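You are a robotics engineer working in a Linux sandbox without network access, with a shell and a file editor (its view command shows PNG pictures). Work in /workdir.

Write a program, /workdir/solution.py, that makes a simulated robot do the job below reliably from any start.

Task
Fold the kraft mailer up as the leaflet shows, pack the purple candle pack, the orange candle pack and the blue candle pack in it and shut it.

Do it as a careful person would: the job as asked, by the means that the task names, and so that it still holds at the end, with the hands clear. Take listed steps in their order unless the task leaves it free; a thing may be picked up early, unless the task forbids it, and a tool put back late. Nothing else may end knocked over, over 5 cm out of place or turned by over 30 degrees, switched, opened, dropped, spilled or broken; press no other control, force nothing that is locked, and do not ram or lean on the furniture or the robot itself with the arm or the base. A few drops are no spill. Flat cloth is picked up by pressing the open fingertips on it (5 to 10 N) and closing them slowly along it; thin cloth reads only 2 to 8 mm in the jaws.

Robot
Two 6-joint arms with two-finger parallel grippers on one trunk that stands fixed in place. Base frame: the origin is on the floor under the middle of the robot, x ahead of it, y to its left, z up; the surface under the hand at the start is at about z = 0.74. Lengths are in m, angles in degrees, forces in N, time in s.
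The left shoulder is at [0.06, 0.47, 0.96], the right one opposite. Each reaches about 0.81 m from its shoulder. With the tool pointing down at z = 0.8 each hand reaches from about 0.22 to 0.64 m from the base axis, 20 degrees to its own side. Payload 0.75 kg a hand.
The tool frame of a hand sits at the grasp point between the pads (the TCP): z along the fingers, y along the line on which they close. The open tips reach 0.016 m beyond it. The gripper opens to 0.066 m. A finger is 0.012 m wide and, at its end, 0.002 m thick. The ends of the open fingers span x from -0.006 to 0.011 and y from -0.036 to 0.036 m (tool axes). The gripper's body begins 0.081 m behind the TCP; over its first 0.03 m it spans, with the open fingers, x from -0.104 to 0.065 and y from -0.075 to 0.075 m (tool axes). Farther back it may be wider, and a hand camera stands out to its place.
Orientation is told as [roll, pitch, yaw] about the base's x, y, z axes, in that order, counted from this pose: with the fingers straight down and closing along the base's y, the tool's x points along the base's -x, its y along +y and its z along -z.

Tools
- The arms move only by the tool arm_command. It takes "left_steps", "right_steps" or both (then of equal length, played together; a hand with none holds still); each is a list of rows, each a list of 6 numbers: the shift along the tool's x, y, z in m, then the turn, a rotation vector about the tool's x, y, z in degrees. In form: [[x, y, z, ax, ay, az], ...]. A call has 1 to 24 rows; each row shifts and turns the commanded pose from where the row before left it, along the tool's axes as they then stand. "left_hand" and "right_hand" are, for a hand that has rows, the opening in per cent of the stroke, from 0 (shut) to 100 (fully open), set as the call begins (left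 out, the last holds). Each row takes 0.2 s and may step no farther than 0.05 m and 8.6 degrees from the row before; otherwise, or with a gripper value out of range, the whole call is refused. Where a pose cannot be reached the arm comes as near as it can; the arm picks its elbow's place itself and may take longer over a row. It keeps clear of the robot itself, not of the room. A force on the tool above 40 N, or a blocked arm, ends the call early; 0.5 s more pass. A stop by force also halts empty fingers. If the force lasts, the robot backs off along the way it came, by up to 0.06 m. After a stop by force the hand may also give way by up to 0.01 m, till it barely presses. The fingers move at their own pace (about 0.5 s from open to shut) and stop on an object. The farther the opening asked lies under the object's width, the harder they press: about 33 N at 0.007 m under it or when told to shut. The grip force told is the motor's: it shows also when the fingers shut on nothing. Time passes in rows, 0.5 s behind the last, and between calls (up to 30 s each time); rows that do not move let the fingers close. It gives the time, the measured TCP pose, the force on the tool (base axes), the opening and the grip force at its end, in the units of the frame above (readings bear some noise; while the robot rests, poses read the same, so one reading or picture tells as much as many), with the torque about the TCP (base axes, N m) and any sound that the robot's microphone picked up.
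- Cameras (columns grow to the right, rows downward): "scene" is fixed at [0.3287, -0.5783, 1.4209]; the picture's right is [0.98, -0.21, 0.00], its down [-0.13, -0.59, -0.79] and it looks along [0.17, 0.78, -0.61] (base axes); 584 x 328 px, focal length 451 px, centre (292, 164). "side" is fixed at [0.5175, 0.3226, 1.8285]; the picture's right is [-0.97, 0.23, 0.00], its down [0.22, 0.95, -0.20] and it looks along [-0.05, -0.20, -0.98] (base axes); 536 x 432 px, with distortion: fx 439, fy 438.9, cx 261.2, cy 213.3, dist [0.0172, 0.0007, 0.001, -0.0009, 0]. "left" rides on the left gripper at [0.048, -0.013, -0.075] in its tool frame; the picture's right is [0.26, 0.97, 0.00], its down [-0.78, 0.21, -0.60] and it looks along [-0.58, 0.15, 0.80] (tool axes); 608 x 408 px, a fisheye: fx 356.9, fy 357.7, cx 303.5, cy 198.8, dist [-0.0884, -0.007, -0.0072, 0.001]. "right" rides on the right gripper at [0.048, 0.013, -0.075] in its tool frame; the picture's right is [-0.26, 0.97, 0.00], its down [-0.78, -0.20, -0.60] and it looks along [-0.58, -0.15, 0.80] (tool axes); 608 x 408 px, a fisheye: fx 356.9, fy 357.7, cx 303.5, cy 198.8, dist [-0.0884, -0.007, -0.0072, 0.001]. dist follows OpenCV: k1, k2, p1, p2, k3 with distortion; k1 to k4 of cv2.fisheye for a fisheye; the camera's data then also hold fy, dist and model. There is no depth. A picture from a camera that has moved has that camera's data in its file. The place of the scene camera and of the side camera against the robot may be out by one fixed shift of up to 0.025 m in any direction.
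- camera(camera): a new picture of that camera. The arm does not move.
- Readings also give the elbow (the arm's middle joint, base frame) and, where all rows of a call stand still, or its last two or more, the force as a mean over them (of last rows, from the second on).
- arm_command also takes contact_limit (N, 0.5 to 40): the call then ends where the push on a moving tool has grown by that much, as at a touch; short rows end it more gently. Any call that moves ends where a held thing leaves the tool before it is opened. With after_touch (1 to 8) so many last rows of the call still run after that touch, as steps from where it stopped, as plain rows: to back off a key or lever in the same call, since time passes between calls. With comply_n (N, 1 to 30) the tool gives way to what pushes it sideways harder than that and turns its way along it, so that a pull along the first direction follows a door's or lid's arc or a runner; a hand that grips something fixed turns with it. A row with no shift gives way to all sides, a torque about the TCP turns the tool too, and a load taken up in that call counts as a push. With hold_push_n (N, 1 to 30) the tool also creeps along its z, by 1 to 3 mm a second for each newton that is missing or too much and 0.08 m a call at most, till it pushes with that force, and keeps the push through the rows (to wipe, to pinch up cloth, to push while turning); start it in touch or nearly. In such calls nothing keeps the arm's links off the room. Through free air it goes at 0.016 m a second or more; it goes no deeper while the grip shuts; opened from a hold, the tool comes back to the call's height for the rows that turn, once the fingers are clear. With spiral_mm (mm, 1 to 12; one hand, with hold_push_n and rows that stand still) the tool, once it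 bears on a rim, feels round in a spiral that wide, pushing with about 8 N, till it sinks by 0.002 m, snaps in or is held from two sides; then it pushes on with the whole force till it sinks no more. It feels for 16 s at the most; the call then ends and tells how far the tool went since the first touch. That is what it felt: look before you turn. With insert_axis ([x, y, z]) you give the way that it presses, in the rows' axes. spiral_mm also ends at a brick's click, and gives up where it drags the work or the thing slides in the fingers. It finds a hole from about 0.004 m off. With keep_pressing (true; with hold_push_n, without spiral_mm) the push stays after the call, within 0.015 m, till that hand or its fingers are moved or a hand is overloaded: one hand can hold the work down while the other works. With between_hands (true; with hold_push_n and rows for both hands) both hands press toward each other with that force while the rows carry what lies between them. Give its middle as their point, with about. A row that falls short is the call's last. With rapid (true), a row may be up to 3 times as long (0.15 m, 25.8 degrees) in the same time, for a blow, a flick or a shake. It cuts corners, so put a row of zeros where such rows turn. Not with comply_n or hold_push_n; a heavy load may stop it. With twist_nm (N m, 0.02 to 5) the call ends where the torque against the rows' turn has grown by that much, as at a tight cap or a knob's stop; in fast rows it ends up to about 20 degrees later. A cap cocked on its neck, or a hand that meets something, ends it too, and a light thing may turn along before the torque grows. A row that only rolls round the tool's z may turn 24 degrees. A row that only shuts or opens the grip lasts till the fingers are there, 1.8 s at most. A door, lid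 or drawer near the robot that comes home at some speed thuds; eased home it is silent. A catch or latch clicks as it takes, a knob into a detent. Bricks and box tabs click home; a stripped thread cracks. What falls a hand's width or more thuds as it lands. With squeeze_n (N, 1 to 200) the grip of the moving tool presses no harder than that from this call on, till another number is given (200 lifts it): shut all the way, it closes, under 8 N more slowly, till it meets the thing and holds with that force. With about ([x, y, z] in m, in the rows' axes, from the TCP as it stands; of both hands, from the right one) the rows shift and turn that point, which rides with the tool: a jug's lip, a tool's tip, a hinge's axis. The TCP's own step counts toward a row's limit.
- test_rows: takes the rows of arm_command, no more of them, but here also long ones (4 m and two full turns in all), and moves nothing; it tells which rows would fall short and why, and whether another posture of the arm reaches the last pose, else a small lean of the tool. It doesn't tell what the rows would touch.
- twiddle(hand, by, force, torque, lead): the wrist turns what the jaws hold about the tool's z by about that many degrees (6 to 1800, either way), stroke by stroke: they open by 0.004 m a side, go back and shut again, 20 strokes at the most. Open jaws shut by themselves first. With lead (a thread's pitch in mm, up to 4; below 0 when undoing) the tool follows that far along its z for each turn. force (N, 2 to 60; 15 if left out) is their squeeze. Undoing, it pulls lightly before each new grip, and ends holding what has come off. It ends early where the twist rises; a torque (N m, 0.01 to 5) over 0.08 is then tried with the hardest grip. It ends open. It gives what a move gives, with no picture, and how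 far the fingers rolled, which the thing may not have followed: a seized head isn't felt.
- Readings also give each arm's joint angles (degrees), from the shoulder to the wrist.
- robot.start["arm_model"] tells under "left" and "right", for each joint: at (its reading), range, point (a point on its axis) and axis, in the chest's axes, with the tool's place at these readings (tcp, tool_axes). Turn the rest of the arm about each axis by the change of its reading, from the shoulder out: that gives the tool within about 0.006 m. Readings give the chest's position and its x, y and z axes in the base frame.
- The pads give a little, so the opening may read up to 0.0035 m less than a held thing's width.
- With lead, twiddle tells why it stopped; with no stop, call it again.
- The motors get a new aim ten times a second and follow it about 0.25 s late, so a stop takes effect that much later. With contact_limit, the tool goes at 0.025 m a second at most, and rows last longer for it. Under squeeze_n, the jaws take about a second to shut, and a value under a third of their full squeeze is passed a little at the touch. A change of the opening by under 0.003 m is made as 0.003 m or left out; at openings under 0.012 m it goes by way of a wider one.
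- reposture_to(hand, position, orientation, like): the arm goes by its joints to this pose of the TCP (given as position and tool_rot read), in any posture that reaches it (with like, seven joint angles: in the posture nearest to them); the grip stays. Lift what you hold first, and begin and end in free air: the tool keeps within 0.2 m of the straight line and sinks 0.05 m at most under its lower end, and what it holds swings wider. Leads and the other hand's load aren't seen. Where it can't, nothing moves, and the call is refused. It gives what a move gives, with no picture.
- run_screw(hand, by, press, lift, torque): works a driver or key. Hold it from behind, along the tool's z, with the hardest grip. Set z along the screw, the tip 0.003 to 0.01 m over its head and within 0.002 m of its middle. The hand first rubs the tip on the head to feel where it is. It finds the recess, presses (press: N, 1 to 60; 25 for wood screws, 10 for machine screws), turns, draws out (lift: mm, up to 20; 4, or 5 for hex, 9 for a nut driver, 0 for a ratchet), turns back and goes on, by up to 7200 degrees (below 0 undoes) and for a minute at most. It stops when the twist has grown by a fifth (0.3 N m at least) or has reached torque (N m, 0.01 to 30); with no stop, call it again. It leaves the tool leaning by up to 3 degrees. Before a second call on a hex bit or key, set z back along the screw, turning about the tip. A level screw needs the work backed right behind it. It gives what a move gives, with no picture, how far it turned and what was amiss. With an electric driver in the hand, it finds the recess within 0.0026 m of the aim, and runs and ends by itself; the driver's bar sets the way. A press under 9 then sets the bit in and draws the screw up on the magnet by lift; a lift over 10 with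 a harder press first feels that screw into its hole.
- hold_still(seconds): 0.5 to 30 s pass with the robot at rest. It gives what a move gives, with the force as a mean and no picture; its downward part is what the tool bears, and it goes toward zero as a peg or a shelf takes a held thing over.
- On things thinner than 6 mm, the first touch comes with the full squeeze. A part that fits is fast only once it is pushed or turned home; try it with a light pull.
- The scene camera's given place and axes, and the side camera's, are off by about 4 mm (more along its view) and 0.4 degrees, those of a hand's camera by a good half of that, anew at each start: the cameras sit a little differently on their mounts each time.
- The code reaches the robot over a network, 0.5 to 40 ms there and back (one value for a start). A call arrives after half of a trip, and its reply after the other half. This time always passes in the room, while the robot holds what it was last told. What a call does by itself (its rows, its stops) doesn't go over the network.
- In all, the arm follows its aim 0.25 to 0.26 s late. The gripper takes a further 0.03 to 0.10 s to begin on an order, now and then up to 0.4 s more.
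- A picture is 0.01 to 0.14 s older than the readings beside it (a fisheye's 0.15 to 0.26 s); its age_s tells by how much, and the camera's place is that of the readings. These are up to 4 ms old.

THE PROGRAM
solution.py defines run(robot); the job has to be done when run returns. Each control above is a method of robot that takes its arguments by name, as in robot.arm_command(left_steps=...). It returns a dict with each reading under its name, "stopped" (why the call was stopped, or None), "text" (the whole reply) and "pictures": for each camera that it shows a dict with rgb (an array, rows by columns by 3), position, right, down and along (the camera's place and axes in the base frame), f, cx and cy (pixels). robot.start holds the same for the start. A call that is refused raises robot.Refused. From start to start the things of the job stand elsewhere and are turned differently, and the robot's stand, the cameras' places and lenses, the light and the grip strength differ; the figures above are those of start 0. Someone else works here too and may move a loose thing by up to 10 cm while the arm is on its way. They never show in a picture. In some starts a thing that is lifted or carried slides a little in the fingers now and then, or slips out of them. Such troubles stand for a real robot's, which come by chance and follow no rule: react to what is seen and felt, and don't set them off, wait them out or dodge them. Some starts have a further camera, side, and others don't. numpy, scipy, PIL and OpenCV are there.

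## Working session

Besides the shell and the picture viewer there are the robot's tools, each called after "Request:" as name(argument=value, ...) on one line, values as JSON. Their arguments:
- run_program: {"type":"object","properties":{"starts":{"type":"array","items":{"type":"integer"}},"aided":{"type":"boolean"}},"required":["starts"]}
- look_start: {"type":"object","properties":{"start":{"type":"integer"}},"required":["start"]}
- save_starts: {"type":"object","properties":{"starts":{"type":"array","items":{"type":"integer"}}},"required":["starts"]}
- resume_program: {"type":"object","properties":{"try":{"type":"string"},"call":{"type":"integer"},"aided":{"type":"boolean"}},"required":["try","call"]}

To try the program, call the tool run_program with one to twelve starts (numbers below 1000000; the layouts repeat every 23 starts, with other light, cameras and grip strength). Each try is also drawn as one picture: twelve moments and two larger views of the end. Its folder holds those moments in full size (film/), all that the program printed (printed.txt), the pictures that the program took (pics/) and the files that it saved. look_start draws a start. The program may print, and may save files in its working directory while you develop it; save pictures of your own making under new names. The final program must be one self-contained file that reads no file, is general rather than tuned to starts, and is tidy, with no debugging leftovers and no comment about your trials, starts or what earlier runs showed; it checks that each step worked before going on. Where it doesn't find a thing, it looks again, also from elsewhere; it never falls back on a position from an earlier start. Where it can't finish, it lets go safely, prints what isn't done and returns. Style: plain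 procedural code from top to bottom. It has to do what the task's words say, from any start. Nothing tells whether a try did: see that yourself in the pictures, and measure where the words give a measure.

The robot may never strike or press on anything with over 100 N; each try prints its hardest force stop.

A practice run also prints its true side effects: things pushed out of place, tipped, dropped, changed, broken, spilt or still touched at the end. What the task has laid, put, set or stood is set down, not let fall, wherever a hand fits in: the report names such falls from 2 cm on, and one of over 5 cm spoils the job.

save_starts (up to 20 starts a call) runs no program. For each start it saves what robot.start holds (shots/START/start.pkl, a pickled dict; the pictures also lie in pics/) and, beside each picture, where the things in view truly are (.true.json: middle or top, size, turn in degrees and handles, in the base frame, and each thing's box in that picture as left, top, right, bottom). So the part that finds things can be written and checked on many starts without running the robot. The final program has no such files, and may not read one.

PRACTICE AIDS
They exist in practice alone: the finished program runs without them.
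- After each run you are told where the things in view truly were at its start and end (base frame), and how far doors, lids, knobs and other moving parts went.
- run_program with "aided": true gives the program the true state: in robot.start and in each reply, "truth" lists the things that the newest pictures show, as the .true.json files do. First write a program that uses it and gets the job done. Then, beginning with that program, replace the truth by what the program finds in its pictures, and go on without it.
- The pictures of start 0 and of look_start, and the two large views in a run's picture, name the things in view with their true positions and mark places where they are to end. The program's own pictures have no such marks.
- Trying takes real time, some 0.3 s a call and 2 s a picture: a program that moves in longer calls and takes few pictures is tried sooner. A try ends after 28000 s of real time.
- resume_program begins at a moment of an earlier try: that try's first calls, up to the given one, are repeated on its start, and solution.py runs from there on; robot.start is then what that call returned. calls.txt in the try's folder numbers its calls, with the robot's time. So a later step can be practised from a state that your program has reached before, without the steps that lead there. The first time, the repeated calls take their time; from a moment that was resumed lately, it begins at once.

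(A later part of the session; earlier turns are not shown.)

```bash
cd /workdir; cat src/e_lid.py src/f_pack.py src/g_main.py dev/dbg.py dev/e32.py
```

```text
# ---------------------------------------------------------------- the lid

def twist_flap(flap, bend, options):
    """Slides the fingers over a flap of the lid from its free edge and turns it about its fold."""
    now = job.folds[flap]
    hinge, outward = PANELS[flap][1:3]

    def plan(along_fold, slant, side):
        place = hinge + 11 * outward + along_fold * (Y if flap == WING else X)
        grasp = aim(place, spin(Z, -slant if flap == WING else slant) @ -outward, side * Z)

        def at(angle, gap, back=0):
            pose = backed(panel_frame(flap, {**job.folds, flap: angle}) @ grasp, back)
            return stage(pose, gap, folds={flap: angle}, touch=() if back > 50 else (flap, "lid"))

        left_at = rest_of(bend) + 4
        return ([at(now, 36, 75), at(now, 36)] + [at(angle, 8) for angle in np.linspace(now, bend + 8, 6)]
                + [at(angle, 8) for angle in np.linspace(bend, left_at, 3)] + [at(left_at, 36, 75)])

    stages = choose("left", options, plan)
    play("left", stages[1:2], 12)
    play("left", stages[2:8], 12)
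    wait(4)
    say("twisted", "left")
    play("left", stages[8:], 15)
    job.folds[flap] = rest_of(bend)


def pinch_wing(bend=166):
    """Sweeps the wing round with one finger and pinches it against the lid, so that it springs back to just over square."""
    now = job.folds[WING]

    def plan(slant, side):
        def at(x, height, gap, angle):
            along = (cos(slant), -sin(slant), 0)
            pose = aim((x - WING_HINGE, 180, height - gap / 2), along, side * Z)
            return stage(panel_frame("lid", job.folds) @ pose, gap, folds={WING: max(angle, now)}, touch=(WING, "lid"))

        def sweeping(angle, radius=42):
            return at(-radius * cos(angle) - 2 * sin(angle), radius * sin(angle), 58, angle)

        near = sweeping(now - 20)
        pinched = CARD + 30 * np.tan(np.radians(180 - bend))
        return ([stage(backed(near.pose, 45), 58), near] + [sweeping(angle) for angle in np.linspace(now - 10, 90, 5)]
                + [at(30, 41, 58, 126), at(30, 41, 44, 126), at(30, pinched - CARD / 2, pinched, bend), at(30, 41, 50, 126), at(-45, 45, 50, 95)])

    stages = choose("left", product((15, 25, 35), (1, -1)), plan)
    play("left", stages[1:8], 12)
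    play("left", stages[8:9], 12)
    play("left", stages[9:10], 4)
    wait(4)
    say("pinched", "left")
    play("left", stages[10:11], 4)
    play("left", stages[11:], 12)
    job.folds[WING] = 96


def shut_lid(tucked=116):
    """Folds the tuck flap in with one finger and the lid down with the other till the flap is inside, and presses the lid home."""
    lid, now = job.folds["lid"], job.folds["tuck"]

    def plan(x, lean, side):
        def at(lid, tuck, on_tuck, on_lid=58, gap=None, finger=0, tilt=None, push=0):
            folds = {**job.folds, "lid": lid, "tuck": tuck}
            behind = apply(panel_frame("lid", folds), (x, TUCK_HINGE - on_lid, -CARD / 2))
            ahead = apply(panel_frame("tuck", folds), (x, TUCK_HINGE + on_tuck, -CARD / 2))
            across = unit(ahead - behind) if tilt is None else np.array([0, -cos(tilt), sin(tilt)])
            gap = np.linalg.norm(ahead - behind) if gap is None else gap
            middle = ((behind + ahead) / 2, ahead - across * gap / 2, behind + across * gap / 2)[finger]
            pose = aim(middle, spin(across, lean) @ np.cross(across, -X), side * across)
            return stage(pose, gap, (0, 0, -push), {"lid": lid, "tuck": max(tuck, now)}, ("lid", "tuck"))

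        sweep = [at(max(lid, angle), tuck, 44, gap=OPEN, finger=1, tilt=tilt, push=push) for angle, tuck, tilt, push in (
            (0, now - 15, 42, 0), (6, now + 10, 42, 2), (14, 80, 40, 4), (20, 100, 36, 5), (24, tucked, 30, 5))]
        carry = [at(angle, tuck, on_tuck, push=6) for angle, tuck, on_tuck in (
            (26, tucked, 44), (34, tucked, 42), (42, tucked, 40), (50, tucked, 38), (58, tucked, 36), (64, tucked - 3, 35), (68, 106, 33))]
        home = [at(angle, 100, 0, on_lid, OPEN, -1, tilt, 6)
                for angle, on_lid, tilt in ((70, 56, -8), (74, 54, 12), (82, 48, 16), (90, 44, 12))]
        return [stage(backed(sweep[0].pose, 45), OPEN)] + sweep + carry + home

    stages = choose("left", product((-30,), (35, 45, 25), (1, -1)), plan)
    play("left", stages[1:4], 8)
    for i in range(4, len(stages)):
        play("left", stages[i:i + 1], 6)
        say("stage %d" % i, "left")
        snap("scene", "carried")
    press("left", 15)
    say("home", "left")
    snap("scene", "home")
    withdraw("left", 60, 15)
    job.folds.update({"lid": 90, "tuck": 90})


# ---------------------------------------------------------------- packing
# A pack's frame has the origin in its middle, y across its thickness, and z up as it stands in the rack.

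PACK = np.array([80.0, 17, 75])
PACK_POINTS = np.array(list(product(np.linspace(-0.5, 0.5, 6), (-0.5, 0.5), np.linspace(-0.5, 0.5, 6)))) * PACK
PACK_SQUEEZE = 14


def pack_grasp(lean):
    return aim((-8, 0, 15), (sin(lean), 0, -cos(lean)), -Y)


def leaning_pack(layer, tilt):
    """A pack that stands on its edge on the packs below it, tilted toward where it is to lie."""
    upright = frame((0, 0, PACK[2] / 2), spin(Z, 90))
    return shift(5 * layer - 46, 8, CARD + PACK[1] * layer) @ turn(Y, tilt) @ shift(x=-PACK[1] / 2) @ upright


def way_to_lay(layer, tilt, lean):
    """The stages by which a pack is stood in the mailer, let down on one finger, and left."""
    down = leaning_pack(layer, tilt) @ pack_grasp(lean)
    over = shift(z=76 - 17 * layer) @ leaning_pack(layer, tilt + 8) @ pack_grasp(lean)
    away = shift(14, 0, -4) @ down
    return [stage(over, PACK[1]), stage(shift(z=12) @ down, PACK[1]), stage(down, PACK[1], (0, 0, -3)),
            stage(down, 60), stage(away, 60), stage(shift(0, 0, 25) @ away, 60), stage(shift(z=-20) @ over, 60)]


def take_pack(pack, lean):
    """Lifts a pack out of the rack."""
    ways = [[shift(z=60) @ grasp, grasp, shift(z=70) @ grasp] for grasp in (pack @ pack_grasp(lean), pack @ HALF_TURN @ pack_grasp(lean))]
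    mailer = apply(job.box, mailer_points(job.folds))
    way = max(ways, key=lambda poses: min(best_posture("right", poses, (False,))[0], *(hand_clearance(pose, 44, mailer) for pose in poses)))
    note_option("pack", min(hand_clearance(pose, 44, mailer) for pose in way), best_posture("right", way, (False,))[0])
    reach("right", way, 44, (False,))
    move("right", way[1:2], 12)
    settle("right")
    gap = grip("right", 0, PACK_SQUEEZE)
    say("gripped", "right")
    reposture("right", joints("right"))
    move("right", way[2:], 12)
    say("lifted", "right")
    arms["right"].load = apply(invert(pack_grasp(lean)), PACK_POINTS)


def lay_pack(layer, lean):
    stages = choose("right", product((layer,), (36, 32, 28), (lean,)), way_to_lay)
    snap("right", "over")
    move("right", [in_room(stages[1].pose)], 12)
    move("right", [in_room(stages[2].pose)], 4, pushes=[stages[2].push])
    say("stood", "right")
    snap("right", "stood")
    arms["right"].load = None
    for gap in (26, 36, 48, 60):
        grip("right", gap)
    snap("right", "opened")
    play("right", stages[4:5], 4)
    play("right", stages[5:], 12)


# ---------------------------------------------------------------- the job

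def let_go():
    """Opens the fingers that are at the card and draws them back."""
    job.pinned = False
    for hand, arm in arms.items():
        arm.push = np.zeros(3)
        reposture(hand, joints(hand))
        if arm.load is None and room_around(hand, arm.goal, gap_of(hand), surroundings()) < 12:
            grip(hand, max(gap_of(hand), 24))
            way = trace(hand, arm.goal, [backed(shift(z=6) @ goal_of(hand), 60)], 12)
            drive(hand, way or [])


def achieve(step, done, work, doubts, tries=3):
    """Repeats a piece of work, and a look at the folds that it may change, till it is seen to be done."""
    for attempt in range(tries):
        if done():
            return
        try:
            work(attempt)
        except Trouble as trouble:
            print(f"Trouble with {step}: {trouble}.")
            let_go()
        look(doubts)
    if not done():
        raise Trouble(f"{step} did not work")


def blank_in_reach():
    off = job.box[:3, 3] - (415, 240, TABLE)
    return off[0] < 35 and -45 < off[1] < 60 and best_posture("left", way_to_pinch(EAR, 22) + front_swing())[0] > 2.5


def slide_blank(attempt):
    askew, by = yaw_of(job.box) + 110, np.array([415, 240, TABLE]) - job.box[:3, 3]
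    if abs(askew) > 9:
        by[1] = np.sign(by[1]) * max(abs(by[1]), min(90, 6 * abs(askew)))
    turned = apply(job.box @ turn(Z, -np.clip(askew, -12, 12)), mailer_points(job.folds))
    while by[1] < 90 and (np.abs(apply(invert(job.rack), turned + by)[:, :2]) < (52, 92)).all(1).any():
        by[1] += 10
    if abs(askew) > 9 and -40 < by[1] < 40:
        by[1] = 80
    drag_blank(by * min(1.8, 190 / np.linalg.norm(by)), askew)


def lift_flap(flap, attempt):
    hinge, y = (EAR_HINGE, -78) if flap == EAR else (WING_HINGE, 184)
    pin(125, y)
    raise_edge(-hinge, -149, y, 11 + 2 * attempt, 62 + 4 * attempt)
    job.folds[flap] = 24
    unpin()


def start_front_wall(attempt):
    if job.folds[EAR] < 15:
        achieve("placing the blank", blank_in_reach, slide_blank, {}, 14)
    if attempt or job.folds[EAR] < 15:
        job.folds[EAR] = min(job.folds[EAR], 14)
        achieve("lifting an ear", lambda: job.folds[EAR] > 15, lambda attempt: lift_flap(EAR, attempt), {EAR: (0, 50)})
    swing_front_wall()


def start_back_wall(attempt):
    job.folds[WING] = min(job.folds[WING], 14)
    achieve("lifting a wing", lambda: job.folds[WING] > 15, lambda attempt: lift_flap(WING, attempt), {WING: (0, 50)})
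    swing_back_wall()


def crease_back_wall(attempt):
    if not job.pinned:
        pin(168, 0)
    crease_wall("back", -70, product((58, 52), (35,), (135, 145), (0, 180, 90)))


def crease_front_wall(attempt):
    pin(140, 0, 30)
    crease_wall("front", 50, product((24, 17), (24,), (-110, -125, -90), (270,)))


def fold_walls():
    ears = {end: {f"{side} {end} ear": (-30, 30) for side in SIDES} for end in ENDS}
    achieve("raising the front wall", lambda: job.folds["front"] > 35, start_front_wall, {"front": (0, 80), EAR: (0, 50)})
    mark("front")
    achieve("raising the back wall", lambda: job.folds["back"] > 55, start_back_wall, {"back": (0, 100), "lid": (-15, 15), WING: (-25, 50)})
    mark("back")
    achieve("creasing the back wall", lambda: job.folds["back"] > 82, crease_back_wall, {"back": (60, 110), "lid": (-15, 15), **ears["back"]})
    achieve("creasing the front wall", lambda: job.folds["front"] > 80, crease_front_wall, {"front": (40, 110), **ears["front"]})
    mark("walls")


def hold_mailer():
    if job.pinned:
        return
    if job.folds["right inner"] > 70:
        clamp_front()
    else:
        pin(85, 0)


def nudge_wall(end):
    hold_mailer()
    right_wall(end)


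def tuck_ear(end):
    hold_mailer()
    (sweep_back_ear if end == "back" else pinch_front_ear)()


def close_side(attempt):
    if not (job.pinned and arms["right"].clamping):
        unpin()
        clamp_front((50, 60, 40))
    roll_side()
    press_side()


def fold_side():
    for end in ("back", "front"):
        ear = f"left {end} ear"
        achieve(f"folding in a {end} ear", lambda: job.folds[ear] > 80, lambda attempt: tuck_ear(end), {end: (65, 100), ear: (-20, 120)})
        achieve(f"righting the {end} wall", lambda: job.folds[end] > 84, lambda attempt: nudge_wall(end), {end: (65, 100), ear: (70, 120)})
    mark("ears")
    achieve("rolling a side over", lambda: job.folds["left inner"] > 75, close_side, dict.fromkeys(ROLL, (0, 100)), 1)
    mark("side")


def bend_wing(attempt):
    hold_mailer()
    if job.folds[WING] < 25:
        twist_flap(WING, 70, product((172,), (15, 25, 35), (1, -1)))
    pinch_wing(166 + 3 * attempt)


def fold_wing():
    achieve("folding a wing", lambda: job.folds[WING] > 88, bend_wing, {WING: (0, 120), "lid": (-15, 20)})
    mark("wing")


def bend_tuck(attempt):
    hold_mailer()
    twist_flap("tuck", 92 + 6 * attempt, product((-55, -10), (35, 45, 25), (1, -1)))


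def turn_mailer(places):
    unpin()
    handed = np.linalg.det(job.box)
    achieve("turning the mailer round", lambda: np.linalg.det(job.box) * handed < 0, lambda attempt: turn_round(*places), {})
    mark("turned")


def place_mailer(place):
    achieve("placing the mailer", lambda: steps_between(job.box, place, 8, 4) < 1, lambda attempt: carry_mailer([place]), {})
    mark("placed")


def pack_mailer():
    for layer, slot in enumerate(SLOTS):
        find_rack()
        take_pack(job.rack @ shift(0, slot, 47), 16)
        lay_pack(layer, 16)
        snap("right", "laid")
        true_packs("right")
    look()
    mark("packed")


def close_lid(attempt):
    unpin()
    park("right")
    shut_lid()


def do_job():
    calibrate()
    find_rack()
    mark("calibrated")
    look()
    fold_walls()
    fold_side()
    turn_mailer(TURN_AWAY)
    fold_side()
    fold_wing()
    turn_mailer(TURN_BACK)
    place_mailer(station(*PACK_PLACE))
    pack_mailer()
    place_mailer(station(*SHUT_PLACE))
    fold_wing()
    achieve("folding the tuck flap", lambda: job.folds["tuck"] > 40, bend_tuck, {"tuck": (0, 70), "lid": (-15, 20)})
    mark("tuck")
    achieve("shutting the lid", lambda: job.folds["lid"] > 85, close_lid, {"lid": (0, 95), "tuck": (30, 100)}, 1)
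# development aids, appended to the sources
import os,pickle,time,sys,traceback
np.set_printoptions(precision=1,suppress=True,linewidth=200)
OFF={3:{'left':[-0.5,-0.1,0.1,0.2,-1.4,0.3],'right':[0.6,0.3,-0.2,-2.2,0.9,-1.1]},22:{'left':[-1.3,.8,-.5,4.5,.6,.7],'right':[1.4,.1,-.3,-2.2,-1.7,.3]},12:{'left':[-.2,-.2,.2,-1.3,-2.3,-2],'right':[-1.1,-.1,-.1,3.2,-.1,2.1]}}
D=SimpleNamespace(n=0,log=[],out=None,t0=time.time(),pic=0,truth=None,aided=True,running=False,tilt=0,agreed=(0,0))
def P(*a):
    if D.out is None: D.out=open('out.txt','w')
    print('#%d t%.0f'%(D.n,job.reading['clock']),*a,file=D.out,flush=True)
class Counted:
    def __init__(s,r): s.r=r;s.start=r.start;s.Refused=r.Refused
    def __getattr__(s,k):
        def f(**kw):
            r=getattr(s.r,k)(**kw);D.n+=1
            if k=='camera': D.pic=D.n;D.truth=r.get('truth')
            if k!='camera':
                e=[l for l in r['text'].split('\n') if l and not l.startswith(('left','right','chest','clock','truth','stops so'))]
                if e or r['stopped']: P('  !!',k,r['stopped'],e)
            return r
        return f
def short(k): return {'left':'L','right':'R'}.get(k.split()[0],'')+''.join(w[:2] for w in k.split() if w not in SIDES)
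def tname(n):
    n=n[13:].replace('outer wall','outer').replace('inner wall','inner').replace('wall top','top').replace(' wall','').replace('lid wing','wing').replace('tuck flap','tuck')
    return n
def told(truths):
    """the truth of some pictures as (box pose, folds), in the job's own (maybe mirrored) frame"""
    box,f,ax,packs=None,{},{},{}
    for tr in truths:
        for t in tr or []:
            if t['name']=='kraft mailer': box=on_table(1000*t['centre'][0],1000*t['centre'][1],t['yaw']);D.tilt=t.get('tilt',0)
            elif t['name']=='candle pack': packs[tuple(t['centre'])]=t
            elif 'now' in t and t['name'].startswith('kraft'): f[tname(t['name'])]=t['now'];ax[tname(t['name'])]=np.array(t['axis'])
    D.packs=list(packs.values())
    if box is not None:
        lid=None
        for n,a in ax.items():
            a=box[:3,:3].T@a;s=SIDES.get(n.split()[0],0)
            if 'back ear' in n: f.setdefault('back',np.degrees(np.arctan2(-s*a[2],-s*a[1])))
            if 'front ear' in n: f.setdefault('front',np.degrees(np.arctan2(s*a[2],-s*a[1])))
            if 'wing' in n: lid=np.degrees(np.arctan2(-s*a[2],-s*a[1]))
        if lid is not None and 'back' in f: f.setdefault('lid',wrap(lid-f['back']))
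    if job.box is not None and np.linalg.det(job.box)<0:
        f={(k.replace('left','@').replace('right','left').replace('@','right')):v for k,v in f.items()}
        if box is not None: box=box@np.diag([-1,1,1,1])
    return box,f
def where(b): return '(%.0f %.0f %.0f)'%(b[0,3],b[1,3],np.degrees(np.arctan2(-b[0,1],b[1,1]))) if b is not None else '(?)'
def snap(cam,tag=''):
    if not D.aided or cam not in job.robot.start['pictures']: return
    r=job.robot.camera(camera=cam);box,f=told([r.get('truth')])
    D.log.append(dict(tag=tag,views=[dict(name=cam,call=D.pic)]))
    P('[%d]'%(len(D.log)-1),'~'+tag,where(box),'TILT%d'%D.tilt if D.tilt>1 else '',' '.join('%s=%.0f'%(short(k),f[k]) for k in PANELS if abs(f.get(k,0))>2.5 and (abs(f[k]-job.folds[k])>3.5)))
_view_of,_locate_mailer,_agreement,_solve_calibration,_find_rack=view_of,locate_mailer,agreement,solve_calibration,find_rack
def view_of(name,picture):
    v=_view_of(name,picture);v.call=D.pic;v.truth=D.truth;return v
def agreement(shape,views):
    D.agreed=_agreement(shape,views);return D.agreed
def keep(tag,views,**more):
    D.log.append(dict(tag=tag,views=[dict(name=v.name,call=v.call,picture={k:x for k,x in v.picture.items() if k!='rgb'},given=v.given,read=v.read,gaps=v.gaps,truth=v.truth) for v in views],
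        off={h:arms[h].offset.copy() for h in HANDS},mounts={k:v.copy() for k,v in job.mounts.items()},box=job.box,folds=dict(job.folds),**more))
def locate_mailer(views,doubts):
    keep('look',views,doubts=doubts);before=job.box;t0=time.process_time();ok=_locate_mailer(views,doubts);box,f=told([v.truth for v in views]);D.log[-1].update(box2=job.box,folds2=dict(job.folds))
    d=invert(before)@job.box;err=''
    if box is not None:
        e=job.box[:2,3]-box[:2,3]-job.gauge;err='E(%.0f %.0f %.0f)%s'%(*e,yaw_of(invert(box)@job.box),' TILT%d'%D.tilt if D.tilt>1 else '')
    P('[%d]'%(len(D.log)-1),'LOOK' if doubts else 'look','' if ok else 'FAILED',where(job.box),'d(%.0f %.0f %.0f)'%(d[0,3],d[1,3],yaw_of(d)),err,'%d %.2f'%D.agreed,
      ' '.join('%s=%.0f%s'%(short(k)+'*'*(k not in doubts),job.folds[k],'/%.0f'%f[k] if k in f else '') for k in PANELS if k in doubts or abs(f.get(k,job.folds[k])-job.folds[k])>5.5),'%.0fs'%(time.process_time()-t0) if doubts else '')
    return ok
def solve_calibration(views):
    keep('calibration',views);w=_solve_calibration(views);box,f=told([v.truth for v in views]);job.gauge=job.box[:2,3]-box[:2,3] if box is not None else np.zeros(2)
    P('[%d] calibrated'%(len(D.log)-1),len(views),'slip %.1f'%w,where(job.box),'gauge',job.gauge,*[arms[h].offset for h in HANDS]);return w
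def find_rack():
    v=_find_rack();keep('rack',[v],rack=job.rack);t=[t for t in v.truth or [] if t['name']=='order rack']
    P('[%d] rack'%(len(D.log)-1),where(job.rack),t and where(on_table(1000*t[0]['centre'][0],1000*t[0]['centre'][1],t[0]['yaw'])),'%d %.2f'%D.agreed);return v
import builtins
def print(*a,**k):
    if 'file' not in k and D.running: P('PRINT',*a)
    builtins.print(*a,**k)
def launch(robot,side=None):
    begin(Counted(robot));D.aided='truth' in robot.start;job.gauge=np.zeros(2)
    if side is None: side=int(1e4*robot.start['pictures']['scene']['position'][0])%2
    if not side: job.mounts.pop('side',0)
    P('cameras',list(job.mounts))
def say(tag,h,finger=0):
    Mi=invert(job.box);g=gap_of(h);a=apply(Mi@pose_of(h),(0,finger*g/2,0));d=apply(Mi@goal_of(h),(0,finger*g/2,0));i=lambda v:' '.join('%.0f'%x for x in v)
    P(tag,h[0],i(a),'| err',i(a-d),'| F',i(Mi[:3,:3]@job.reading[h+'_contact_force']),'| gap %.1f'%g,'q [',i(joints(h)))
def mark(name):
    while os.path.exists('mark_%s.pkl'%name): name+='2'
    pickle.dump(dict(log=D.log),open('log.pkl','wb'))
    st=dict(n=D.n,job={k:v for k,v in vars(job).items() if k not in('robot','reading')},arms={h:vars(arms[h]) for h in HANDS},reading={k:v for k,v in job.reading.items() if k not in('pictures','truth')})
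    pickle.dump(st,open('mark_%s.pkl'%name,'wb'));P('MARK',name)
def resume(robot,path=None):
    import glob
    if path is None:
        for path in sorted(glob.glob('/workdir/runs/*/mark_*.pkl'))[::-1]:
            r=pickle.load(open(path,'rb'))['reading']
            if abs(r['clock']-robot.start['clock'])<8 and np.allclose(r['left_position']+r['right_position'],robot.start['left_position']+robot.start['right_position'],atol=4e-4): break
        else: raise Exception('no mark')
        path=path[14:]
    D.aided='truth' in robot.start;D.mark=path.split('mark_')[1][:-4]
    st=pickle.load(open('/workdir/runs/'+path,'rb'));job.robot=Counted(robot);job.reading=st['reading'];vars(job).update(st['job']);D.n=st['n']
    for h in HANDS: vars(arms[h]).update(st['arms'][h])
def fresh(robot,s):
    begin(Counted(robot))
    for h in HANDS: arms[h].offset=np.array(OFF[s][h],float);restart(h)
    tr=robot.start['truth'];m=[t for t in tr if t['name']=='kraft mailer'][0];job.box=on_table(1000*m['centre'][0],1000*m['centre'][1],m['yaw'])
    r=[t for t in tr if t['name']=='order rack']
    if r: job.obstacles=[apply(on_table(1000*r[0]['centre'][0],1000*r[0]['centre'][1],r[0]['yaw']),[(x,y,z) for x in range(-60,61,15) for y in range(-100,101,20) for z in(10,35,60,85)])]
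def guarded(f):
    D.running=True
    try: f()
    except Exception as e: P('FAILED',repr(e),' < '.join('%s:%d'%(t.name,t.lineno) for t in traceback.extract_tb(e.__traceback__)[::-1]))
    finally: pickle.dump(dict(log=D.log),open('log.pkl','wb'));P('real %.0f'%(time.time()-D.t0))

def parkboth():
    for h,y in(('left',400),('right',-300)): reposture(h,postures(h,aim((340,y,960),-Z,Y))[0])
OFF_XY={0: [0.428, 0.267], 1: [0.422, 0.154], 2: [0.355, 0.121], 3: [0.362, 0.038], 4: [0.423, 0.273], 5: [0.409, 0.261], 6: [0.365, 0.181], 7: [0.334, 0.185], 8: [0.355, 0.211], 9: [0.378, 0.242], 10: [0.437, 0.205], 11: [0.357, 0.204], 12: [0.398, 0.108], 13: [0.425, 0.197], 14: [0.46, 0.298], 15: [0.384, 0.218], 16: [0.347, 0.079], 17: [0.441, 0.218], 18: [0.335, 0.27], 19: [0.431, 0.234], 20: [0.415, 0.248], 21: [0.338, 0.256], 22: [0.385, 0.007]}

def note_option(o,a,b): P('  option',o,'card %.0f arm %.0f'%(a,b))
def start_of(robot):
    m=[t for t in robot.start['truth'] if t['name']=='kraft mailer'][0]['centre']
    s=min(OFF_XY,key=lambda k:np.hypot(OFF_XY[k][0]-m[0],OFF_XY[k][1]-m[1]))
    OFF.setdefault(s,{h:[0]*6 for h in HANDS});fresh(robot,s);P('start',s)
def rejoin(robot,s):
    r=robot.hold_still(seconds=.5);job.robot,job.reading=Counted(robot),r
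    job.box, job.folds, job.obstacles, job.pinned = None, dict.fromkeys(PANELS, 0.0), [], False
    for h,arm in arms.items():
        arm.offset,arm.push,arm.load=np.array(OFF[s][h],float),np.zeros(3),None;restart(h);reposture(h,arm.goal)
    snap('side')
def angle_of(cam,name):
    tr=job.robot.camera(camera=cam).get('truth') or []
    return {tname(t['name']):t['now'] for t in tr if 'now' in t and t['name'].startswith('kraft')}.get(name,np.nan)
def why(stages):
    out=[]
    for i,at in enumerate(stages):
        w={n:hand_clearance(at.pose,at.gap,apply(panel_frame(n,at.folds),SAMPLES[n]),30*(n in at.touch))+6*(n in at.touch) for n in PANELS}
        n=min(w,key=w.get);out.append((w[n],i,n))
    return '%.0f stage %d %s'%min(out)
def survey(hand,options,plan,least=0):
    for o in options:
        st=plan(*o);print(o,why(st),'arm %.0f'%best_posture(hand,[in_room(a.pose) for a in st],(False,))[0])
    raise Trouble('surveyed')
def variant(options):
    try: k=int(open('/workdir/dev/variant.txt').read())
    except Exception: k=0
    open('/workdir/dev/variant.txt','w').write(str(k+1));P('variant',options[k%len(options)]);return options[k%len(options)]
def arm_why(hand,poses):
    theirs=cKDTree(arm_points(other(hand),arms[other(hand)].goal,gap_of(other(hand))));out=[]
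    if not postures(hand,poses[0]): return 'far0'
    for q in postures(hand,poses[0]):
        rows=[]
        for i,p in enumerate(poses):
            path=trace(hand,q,[p],40)
            if path is None: rows.append((-999,'far',i));break
            for q in path:
                pts=arm_points(hand,q,0);j=np.minimum(q-JOINT_RANGE[:,0],JOINT_RANGE[:,1]-q)
                rows+=[(j.min(),'q%d=%.0f'%(j.argmin()+1,q[j.argmin()]),i),(2*(abs(q[4])-5),'straight',i),(np.maximum(pts[:,0]-195,pts[:,2]-835).min(),'slab',i),(min(theirs.query(pts)[0].min()-20,hand_clearance(forward(hand,q),0,theirs.data)-5),'other',i),(hand_corners(forward(hand,q),0,60)[:,2].min()-TABLE,'table',i)]
        out.append('%.0f %s@%d'%min(rows))
    return ' / '.join(out)
def survey(hand,options,plan,least=0):
    for o in options:
        st=plan(*o);print(o,why(st),'| arm',arm_why(hand,[in_room(a.pose) for a in st]))
    raise Trouble('surveyed')
def true_packs(cam='side'):
    if not D.aided: return
    tr=job.robot.camera(camera=cam).get('truth') or []
    ps=[t for t in tr if t['name']=='candle pack']
    for t in ps: P('   pack',apply(invert(job.box),1000*np.array(t['centre'])),'yaw %.0f tilt %.0f'%(wrap(t['yaw']-yaw_of(job.box)),t['tilt']))
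    return ps
class Scored(Exception): pass
def score_of(f,*a):
    global choose
    keep=choose
    def fake(hand,options,plan,least=-5):
        best=(-99,None,None,None)
        for o in options:
            st=plan(*o);room=min(8,min(clearance(s) for s in st))
            if room>best[0]:
                r,q,_=best_posture(hand,[in_room(s.pose) for s in st],(False,))
                if q is not None and min(room,r)>best[0]: best=(min(room,r),o,trace(hand,q,[in_room(s.pose) for s in st],40)[-1],hand)
        raise Scored(best)
    choose=fake;pinned=job.pinned;job.pinned=False
    try: f(*a)
    except Scored as e: return e.args[0]
    finally: choose=keep;job.pinned=pinned

def run(robot):
    launch(robot);guarded(do_job)
```

```bash
cd /workdir; cat dev/o.sh dev/off.py dev/dry.py dev/d.sh; dev/o.sh 083 20 | grep -v " look " | grep -v option | cut -c1-200 | head -120
```

```text
#!/bin/bash
for f in /workdir/runs/$(printf %03d $((10#$1)))_start${2:-*}/out.txt; do grep -v option $f | sed -E "s/ q \[.*//; s/ +/ /g; s/ \| gap 0.0//" | cut -c1-150; done
"""offline access to the sources"""
import sys,os,glob,pickle,time;sys.path.insert(0,'/workdir/dev')
_src=''.join(open(f).read() for f in sorted(glob.glob('/workdir/src/[a-y]_*.py')))+open('/workdir/dev/dbg.py').read()
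exec(compile(_src,'sources','exec'))
from cam import load,truth
from vis import montage
def start(s):
    st=load(s);begin(SimpleNamespace(start=st));return st
def true_box(s):
    t=truth(s)['kraft mailer'];return on_table(1000*t['centre'][0],1000*t['centre'][1],t['yaw'])
def diff(a,b):
    d=invert(b)@a;return np.r_[d[:2,3],yaw_of(d)]
def drawn(shape,view,reach=3,zoom=1):
    match_edges(shape,view,reach);e=view.edges;im=view.picture['rgb'].copy()
    uv=project(view.picture,apply(invert(camera_pose(view)),e.points))
    if view.name not in HANDS and len(uv):
        c=np.clip(uv.mean(0)-(101,68),0,(im.shape[1]-203,im.shape[0]-136)).astype(int);im=cv2.resize(im[c[1]:c[1]+136,c[0]:c[0]+203],None,fx=3,fy=3,interpolation=cv2.INTER_CUBIC);uv=(uv-c)*3+1
    for u,r,c in zip(uv,e.rim,e.clear):
        cv2.circle(im,tuple((u*8).astype(int).tolist()),10,((0,0,255) if r else (0,255,255)) if c>.3 else ((255,0,0) if r else (255,0,255)),-1,cv2.LINE_AA,3)
    return im
def rundir(no,s=None): return sorted(glob.glob('/workdir/runs/%03d_start%s'%(no,'*' if s is None else s))+glob.glob('/workdir/runs/%03d_*'%no)*(s is None))[0]
def state(no,s,name):
    st=pickle.load(open(rundir(no,s)+'/mark_%s.pkl'%name,'rb'));job.reading=st['reading'];vars(job).update(st['job'])
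    for h in HANDS: vars(arms[h]).update(st['arms'][h])
    D.out=sys.stdout
def logged(no,s,i):
    """the views of a log entry, with the job's state of that time"""
    d=rundir(no,s);e=pickle.load(open(d+'/log.pkl','rb'))['log'][i]
    calls=[int(l.split()[0]) for l in open(d+'/calls.txt') if l.strip().endswith('camera')]
    files=sorted((f for f in glob.glob(d+'/pics/*.png') if not os.path.basename(f).startswith('000')),key=lambda f:int(os.path.basename(f).split('_')[0]))
    at=dict(zip(calls[::-1],files[::-1]));views=[]
    for v in e['views']:
        rgb=cv2.imread(at[v['call']])[...,::-1].copy()
        if 'picture' not in v: views.append(SimpleNamespace(name=v['name'],picture=dict(rgb=rgb)));continue
        red,green,blue=np.moveaxis(cv2.GaussianBlur(rgb.astype(np.float32),(0,0),0.7)+8,2,0)
        views.append(SimpleNamespace(**{**v,'picture':dict(v['picture'],rgb=rgb)},slip=np.zeros(6),brown=(red-blue)/(red+blue)+(red-green)/(red+green),light=np.log(red+green)))
    if 'off' in e:
        job.mounts=e['mounts'];job.box=e['box'];job.folds=dict(e['folds'])
        for h in HANDS: arms[h].offset=e['off'][h]
    return views,e
def true_rack(s):
    import json
    for f in sorted(glob.glob('/workdir/shots/%d/pics/*.true.json'%s)):
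        j=json.load(open(f));L=j if isinstance(j,list) else [v for v in j.values() if isinstance(v,list)][0]
        for t in L:
            if isinstance(t,dict) and t.get('name')=='order rack': return on_table(1000*t['centre'][0],1000*t['centre'][1],t['yaw'])
    ps=[t for f in glob.glob('/workdir/shots/%d/pics/*.true.json'%s) for v in json.load(open(f)).values() if isinstance(v,list) for t in v if isinstance(t,dict) and t.get('name')=='candle pack']
    c=np.unique([t['centre'] for t in ps],axis=0) if ps else np.array([[.4,-.3,0]])
    return on_table(*1000*c.mean(0)[:2],ps[0]['yaw'] if ps else 0)
"""dry run of the planning: dry.py START SEED"""
import sys,os,shutil;sys.path.insert(0,'/workdir/dev');import off;from off import *
s=int(sys.argv[1]);seed=int(sys.argv[2]) if len(sys.argv)>2 else 0;rng=np.random.default_rng(seed+100*s);N=float(seed>0)
d='/tmp/dry/%d_%d'%(s,seed);shutil.rmtree(d,ignore_errors=True);os.makedirs(d);os.chdir(d)
class Dry:
    Refused=KeyError
    def __init__(s,st): s.start=load(st);s.start.pop('truth',0)
    def reply(s,dt):
        r=dict(job.reading);r.pop('pictures',0);r['clock']=r['clock']+dt;r['stopped']=None;r['text']=''
        for h in HANDS:
            q=arms[h].goal;p=forward(h,q)@frame(-TIP)
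            r[h+'_position']=p[:3,3]/1000;r[h+'_tool_rot']=Rotation.from_matrix(p[:3,:3]@DOWN).as_euler('xyz',degrees=True);r[h+'_joint angles']=np.insert(q*JOINT_SIGN[h],2,0)
            r[h+'_contact_force']=-arms[h].push/.8
        return r
    def arm_command(s,**k):
        n=len(k.get('left_steps') or k.get('right_steps'));r=s.reply(.5+.2*n)
        for h in HANDS:
            if h+'_hand' in k: r[h+'_finger_gap']=max(.016 if k.get('squeeze_n')==PACK_SQUEEZE else .005,k[h+'_hand']*.00066)
            for row in k.get(h+'_steps',[]): assert np.linalg.norm(row[:3])<=.05 and np.linalg.norm(row[3:])<=8.6,row
        return r
    def reposture_to(s,hand,like,**k): return s.reply(3)
    def hold_still(s,seconds): return s.reply(seconds)
def calibrate(): job.box=true_box(s);park('left');park('right')
def locate_rack(views,pose,span):
    return SimpleNamespace(pose=true_rack(s))
TYPICAL={'swing_front_wall':{'front':51,EAR:27},'swing_back_wall':{'back':85,WING:-2},'raise_edge':{},'sweep_back_ear':{}}
def locate_mailer(views,doubts):
    if doubts or D.moved:
        job.box=job.box@frame((*rng.normal(0,2.5*N,2),0),spin(Z,rng.normal(0,N)));D.moved=False
    for k in doubts: job.folds[k]+=rng.normal(0,1.5*N)
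    return True
D.moved=False
def after(name,f):
    g=getattr(off,name)
    def w(*a,**k):
        t0=time.time();r=g(*a,**k);f(*a);D.moved=True;P(name,where(job.box),'%.0fs'%(time.time()-t0));return r
    setattr(off,name,w)
def dragged(by,askew): job.box=turn(Z,-np.clip(askew,-12,12)*min(1,np.linalg.norm(by)/170),apply(job.box,(0,20,0)))@job.box
after('drag_blank',dragged)
after('swing_front_wall',lambda:job.folds.update({'front':51,EAR:27}))
after('swing_back_wall',lambda:job.folds.update({'back':85,WING:-2}))
for n in 'pin clamp_front raise_edge crease_wall sweep_back_ear pinch_front_ear right_wall roll_side press_side carry_mailer twist_flap pinch_wing take_pack lay_pack shut_lid'.split(): after(n,lambda *a:0)
_best=best_option
def best_option(hand,options,plan,least):
    options=list(options);D.seen=[]
    try:
        r=_best(hand,options,plan,least);P('   room',*['%s:%.0f/%.0f'%x for x in D.seen if np.isfinite(x[2])][-1:]);return r
    except Trouble:
        try: survey(hand,options,plan)
        except Trouble: pass
        raise Exception('no room')
off.best_option=best_option;off.note_option=lambda o,a,b:P('   room pack %.0f %.0f'%(a,b)) if o=='pack' else D.seen.append((o,a,b));off.say=lambda *a:0
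off.calibrate=calibrate;off.locate_rack=locate_rack;off.locate_mailer=locate_mailer;off.take_views=lambda n:[0];off.agreement=lambda *a:(99,1);off.find_rack=off._find_rack
for extra in sys.argv[3:]: exec(extra,vars(off))
launch(Dry(s));guarded(off.do_job);print(open(d+'/out.txt').read())
#!/bin/bash
# d.sh "start seed" ... : dry runs, two at a time, with a digest
export OMP_NUM_THREADS=1 OPENBLAS_NUM_THREADS=1; cd /workdir
printf '%s\n' "$@" | xargs -P2 -I{} sh -c 'python3 dev/dry.py {} > "/tmp/dry/{}.txt" 2>&1'
for a in "$@"; do echo "== $a: $(grep -c drag_blank "/tmp/dry/$a.txt") drags; $(grep 'room pack' "/tmp/dry/$a.txt" | cut -d' ' -f8- | tr '\n' ';') $(tail -2 "/tmp/dry/$a.txt" | head -1)"; grep -E "PRINT|FAILED|Error" "/tmp/dry/$a.txt" | uniq -f2 | cut -c1-170; done
#0 t0 cameras ['scene', 'right', 'left']
#101 t148 [0] calibrated 17 slip 1.1 (420 255 -69) gauge [4.5 6.7] [ 2.2 -0.2 -0. -2.2 0.4 3.8] [-1. -0.2 -0.1 4.4 -2.4 0.7]
#112 t162 [1] rack (380 -95 84) (373 -101 -97) 93 0.89
#112 t162 MARK calibrated
#223 t286 pin r 123 -80 8 | err -2 -2 2 | F 13 -3 28
#237 t301 in l -134 -80 3 | err -2 -2 1 | F -12 4 -4 | gap 29.4
#238 t305 arc l -113 -79 35 | err -4 -1 1 | F -9 -3 10 | gap 29.4
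#239 t306 arc l -111 -79 36 | err -4 -1 1 | F -9 -1 6 | gap 29.4
#251 t322 [15] LOOK (420 257 -102) d(3 -1 1) E(0 2 1) 609 1.00 Lfrea=32/33 1s
#260 t333 entered l -126 -89 20 | err 1 -2 2 | F 0 -2 5 | gap 27.9
#270 t345 pin r 141 1 8 | err 1 1 3 | F 14 -3 30
#274 t357 [18] ~swung (405 231 -108) 
#287 t374 [19] LOOK (351 235 -104) d(-0 1 -0) E(2 -1 1) 661 0.99 fr=51/52 Lfrea=26/27 2s
#287 t374 MARK front
#295 t385 pin r 124 185 8 | err -1 1 2 | F 3 0 26
#310 t402 in l -134 184 3 | err -3 -0 1 | F -11 4 0 | gap 29.4
#311 t406 arc l -119 183 34 | err -14 -1 -8 | F -10 -9 7 | gap 29.4
#312 t407 arc l -107 183 42 | err -16 -1 -4 | F -11 -8 10 | gap 29.6
#324 t424 [22] LOOK (349 233 -104) d(3 1 -0) E(1 -1 1) 670 1.00 Lwi=30 1s
#331 t435 entered l -126 173 24 | err 1 1 2 | F -5 17 -7 | gap 27.9
#341 t447 pin r 168 1 8 | err 0 1 2 | F 7 -4 30
#345 t465 [25] ~swung (388 234 -94) ba=144 li=19 Lbaea=-17 Lwi=-23 Rbaea=-17
#353 t478 [26] LOOK (394 240 -93) d(-1 -1 1) E(1 -1 1) 371 0.92 ba=81/81 li=5/5 Lwi=1/-1 2s
#353 t478 MARK back
#361 t494 creased l -72 8 35 | err -2 -2 -1 | F 1 4 17
#363 t504 [28] ~held (387 235 -94) ba=150 Lbaea=-33 Rbaea=-33
#370 t514 [29] LOOK (391 241 -92) d(1 -3 1) E(1 -0 1) 351 0.98 ba=91/90 li=5/6 Lbaea=-15 Rbaea=-15/-16 2s
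#379 t527 pin r 140 0 8 | err -0 0 3 | F 11 -5 31
#386 t542 creased l 49 -13 33 | err -1 -4 -2 | F -5 -8 18
#388 t551 [32] ~held (387 236 -93) fr=147 Lfrea=-26 Rfrea=-24
#395 t563 [33] LOOK (393 243 -92) d(-1 1 -0) E(2 0 1) 370 0.94 fr=87/87 Lfrea=-12 Rfrea=-11/-10 2s
#395 t563 MARK walls
#402 t580 ear l -70 50 25 | err -4 6 6 | F -6 2 -0
#404 t588 [35] ~held (387 236 -93) ba=71 Lbaea=164
#411 t597 [36] LOOK (394 242 -92) d(2 1 -0) E(2 -1 1) 371 0.93 ba=71/71 Lbaea=98 2s
#419 t612 nudge l -80 53 50 | err -0 -0 1 | F -0 14 -5
#420 t612 [38] ~nudged (387 236 -93) ba=91
#427 t623 [39] LOOK (393 242 -92) d(3 -2 0) E(2 -1 1) 372 0.94 ba=90/90 Lbaea=95 1s
#435 t638 ear l -70 -56 41 | err -0 -2 1 | F 1 -2 -4 | gap 6.3
#436 t638 [41] ~held (393 236 -95) fr=93
#443 t645 [42] LOOK (400 242 -95) d(-0 7 -2) E(1 -1 1) 372 0.93 fr=86/87 Lfrea=2 2s
#449 t656 !! arm_command stopped in row 15 (right hand): the force on the tool passed its limit at 43 N (the readings are from after the stop); the co
#449 t660 PRINT Trouble with folding in a front ear: the arm was stopped: stopped in row 15 (right hand): the force on the tool passed its limit at 43
#461 t674 [44] LOOK (407 239 -98) d(2 10 -3) E(1 0 1) 556 0.96 fr=86/87 Lfrea=70/70 2s
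#469 t686 pin r 83 1 9 | err -2 1 3 | F -2 2 24
#477 t702 ear l -70 -55 42 | err -0 -2 2 | F -3 -2 1 | gap 7.8
#478 t702 [47] ~held (402 232 -99) fr=82 Lfrea=172
#485 t710 [48] LOOK (408 238 -98) d(-1 2 0) E(2 -1 1) 292 0.97 fr=87/87 Lfrea=98 2s
#485 t710 MARK ears
#497 t726 clamp r 48 -55 48 | err -0 1 1 | F 9 -3 30 | gap 2.3
#513 t755 over l -77 -33 62 | err -2 -2 -0 | F 0 -5 8 | gap 56.5
#514 t755 [51] ~over (405 231 -99) ba=86 Lfrea=101 Lou=91 Lto=96 Lin=13
#516 t759 over l -68 -28 44 | err 0 -2 -1 | F -1 6 -1 | gap 42.0
#517 t759 [52] ~over (405 231 -99) ba=87 Lou=90 Lto=98 Lin=33
#521 t765 [53] ~straddled (405 231 -99) ba=87 Lou=90 Lto=99 Lin=59
#523 t769 shut l -104 -14 25 | err -1 -0 -1 | F -0 4 -9 | gap 12.6
#524 t769 [54] ~shut (404 232 -98) ba=86 Lfrea=90 Lbaea=90 Lou=90 Lto=69 Lin=111
#527 t771 !! arm_command None ['heard: click, click']
#527 t774 dragged l -102 -16 17 | err -2 -2 1 | F 2 -0 17 | gap 9.2
#528 t774 [55] ~dragged (404 233 -98) ba=86 Lfrea=90 Lbaea=90 Lou=90 Lto=80 Lin=100
#542 t793 pressed l -73 -10 63 | err 2 -1 -2 | F 0 1 16
#548 t801 [57] LOOK (408 240 -96) d(1 -2 1) E(-1 0 2) 229 0.91 Lou=89 Lto=94 Lin=90 2s
#548 t801 MARK side
#563 t824 carrying l -101 -18 40 | err -1 -2 0 | F -1 -5 1 | gap 8.4
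#575 t842 MARK turned
#585 t855 clamp r 30 -54 44 | err 1 0 1 | F -5 -3 26 | gap 1.9
#593 t870 ear l -78 37 19 | err -12 -8 0 | F -5 -9 -0
#595 t878 [62] ~held (378 161 84) Lfrea=-4 Lbaea=148 Rin=86
#602 t887 [63] LOOK (384 167 85) d(0 2 0) E(2 -0 -1) 279 0.77 ba=89/89 Lbaea=109 2s
#610 t905 ear l -69 -52 41 | err 1 1 1 | F 0 -3 -1 | gap 9.2
#611 t905 [65] ~held (378 161 84) Lfrea=172 Lbaea=87 Rin=86
#618 t914 [66] LOOK (385 167 85) d(0 -3 -0) E(2 -1 -1) 273 0.85 fr=91/90 Lfrea=103/99 2s
#618 t914 MARK ears2
#636 t945 over l -75 -19 62 | err -0 2 -1 | F -0 5 6 | gap 56.3
#637 t945 [68] ~over (378 158 84) Lfrea=99 Lbaea=90 Lou=90 Lto=96 Lin=10 Rin=86
#639 t950 over l -70 -14 44 | err -1 2 -0 | F -0 1 -1 | gap 42.0
#640 t950 [69] ~over (378 159 84) Lfrea=94 Lbaea=89 Lou=89 Lto=98 Lin=32 Rin=86
#644 t955 [70] ~straddled (379 159 84) Lfrea=91 Lbaea=89 Lou=89 Lto=98 Lin=60 Rin=86
#646 t958 shut l -103 -9 24 | err 0 -3 -2 | F 6 -11 -11 | gap 12.0
#647 t958 [71] ~shut (378 159 85) Lfrea=90 Lbaea=90 Lou=90 Lto=67 Lin=113 Rin=86
#650 t960 !! arm_command None ['heard: click, click']
#650 t962 dragged l -101 -6 15 | err -1 -0 -1 | F 2 -5 12 | gap 9.5
#651 t962 [72] ~dragged (378 160 85) Lfrea=90 Lbaea=90 Lou=90 Lto=82 Lin=99 Rin=86
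#664 t979 pressed l -74 -8 63 | err 1 0 -1 | F 0 -1 16
#671 t991 [74] LOOK (386 165 86) d(3 0 -0) E(4 -2 -1) 211 0.71 Lou=88 Lto=85 Lin=90 2s
#671 t991 MARK side2
#682 t1015 twisted l -97 42 120 | err -3 -0 1 | F -4 8 2 | gap 8.2
#693 t1035 pinched l -63 48 130 | err -1 -1 3 | F -1 -3 0 | gap 10.7
#700 t1043 [77] LOOK (386 166 86) d(-0 1 0) E(2 -2 -1) 215 0.85 li=6/5 Lwi=93/96 1s
#700 t1043 MARK wing
#714 t1069 carrying l -100 -15 41 | err 0 1 1 | F 0 -2 5 | gap 8.4
#727 t1091 MARK turned2
#738 t1111 carrying l -100 -18 41 | err -0 -2 1 | F 2 -0 5 | gap 8.4
#749 t1123 MARK placed
#758 t1135 [82] rack (380 -95 85) (373 -101 -97) 126 0.99
#765 t1148 gripped r 226 62 63 | err 1 0 1 | F 3 -5 0 | gap 16.0
#767 t1150 lifted r 227 61 132 | err 2 -0 -0 | F 1 -1 -5 | gap 16.0
#775 t1169 [84] ~over (368 108 -89) Rto=93
#777 t1172 stood r -25 -0 54 | err 1 -0 2 | F 7 -1 8 | gap 16.0
#778 t1172 [85] ~stood (368 108 -89) Rto=93
#783 t1179 [86] ~opened (368 109 -89) Rto=93
#786 t1182 [87] ~laid (369 108 -89) Rto=93
#787 t1182 pack [203.4 -74.2 47. ] yaw -9 tilt 90
#787 t1182 pack [213.4 -11.4 47. ] yaw -9 tilt 90
#787 t1182 pack [-21.3 1.9 11. ] yaw -95 tilt 0
#796 t1194 [88] rack (380 -95 84) (372 -101 -97) 119 1.00
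#805 t1217 gripped r 215 -5 63 | err -1 -1 1 | F -3 3 -0 | gap 16.0
#807 t1220 lifted r 217 -6 132 | err 2 -1 -0 | F 0 -1 -6 | gap 16.0
#814 t1233 [90] ~over (369 108 -88) Rto=93
#816 t1236 stood r -24 -1 72 | err 0 -1 2 | F -3 2 7 | gap 16.0
#817 t1236 [91] ~stood (369 108 -88) Rto=93
#822 t1242 [92] ~opened (369 108 -88) Rto=93
#825 t1245 [93] ~laid (370 108 -88) Rto=93
#826 t1245 pack [201.7 -81.6 47. ] yaw -10 tilt 90
#826 t1245 pack [-26.5 0.6 28. ] yaw -96 tilt 0
#826 t1245 pack [-21.5 1.4 11. ] yaw -96 tilt 0
#835 t1258 [94] rack (378 -95 84) (371 -101 -97) 106 1.00
#843 t1277 gripped r 205 -76 63 | err -1 -1 1 | F -5 4 0 | gap 16.0
#845 t1280 lifted r 209 -78 132 | err 3 -3 -0 | F 0 -0 -5 | gap 16.0
#852 t1292 [96] ~over (370 108 -88) Rto=93
```

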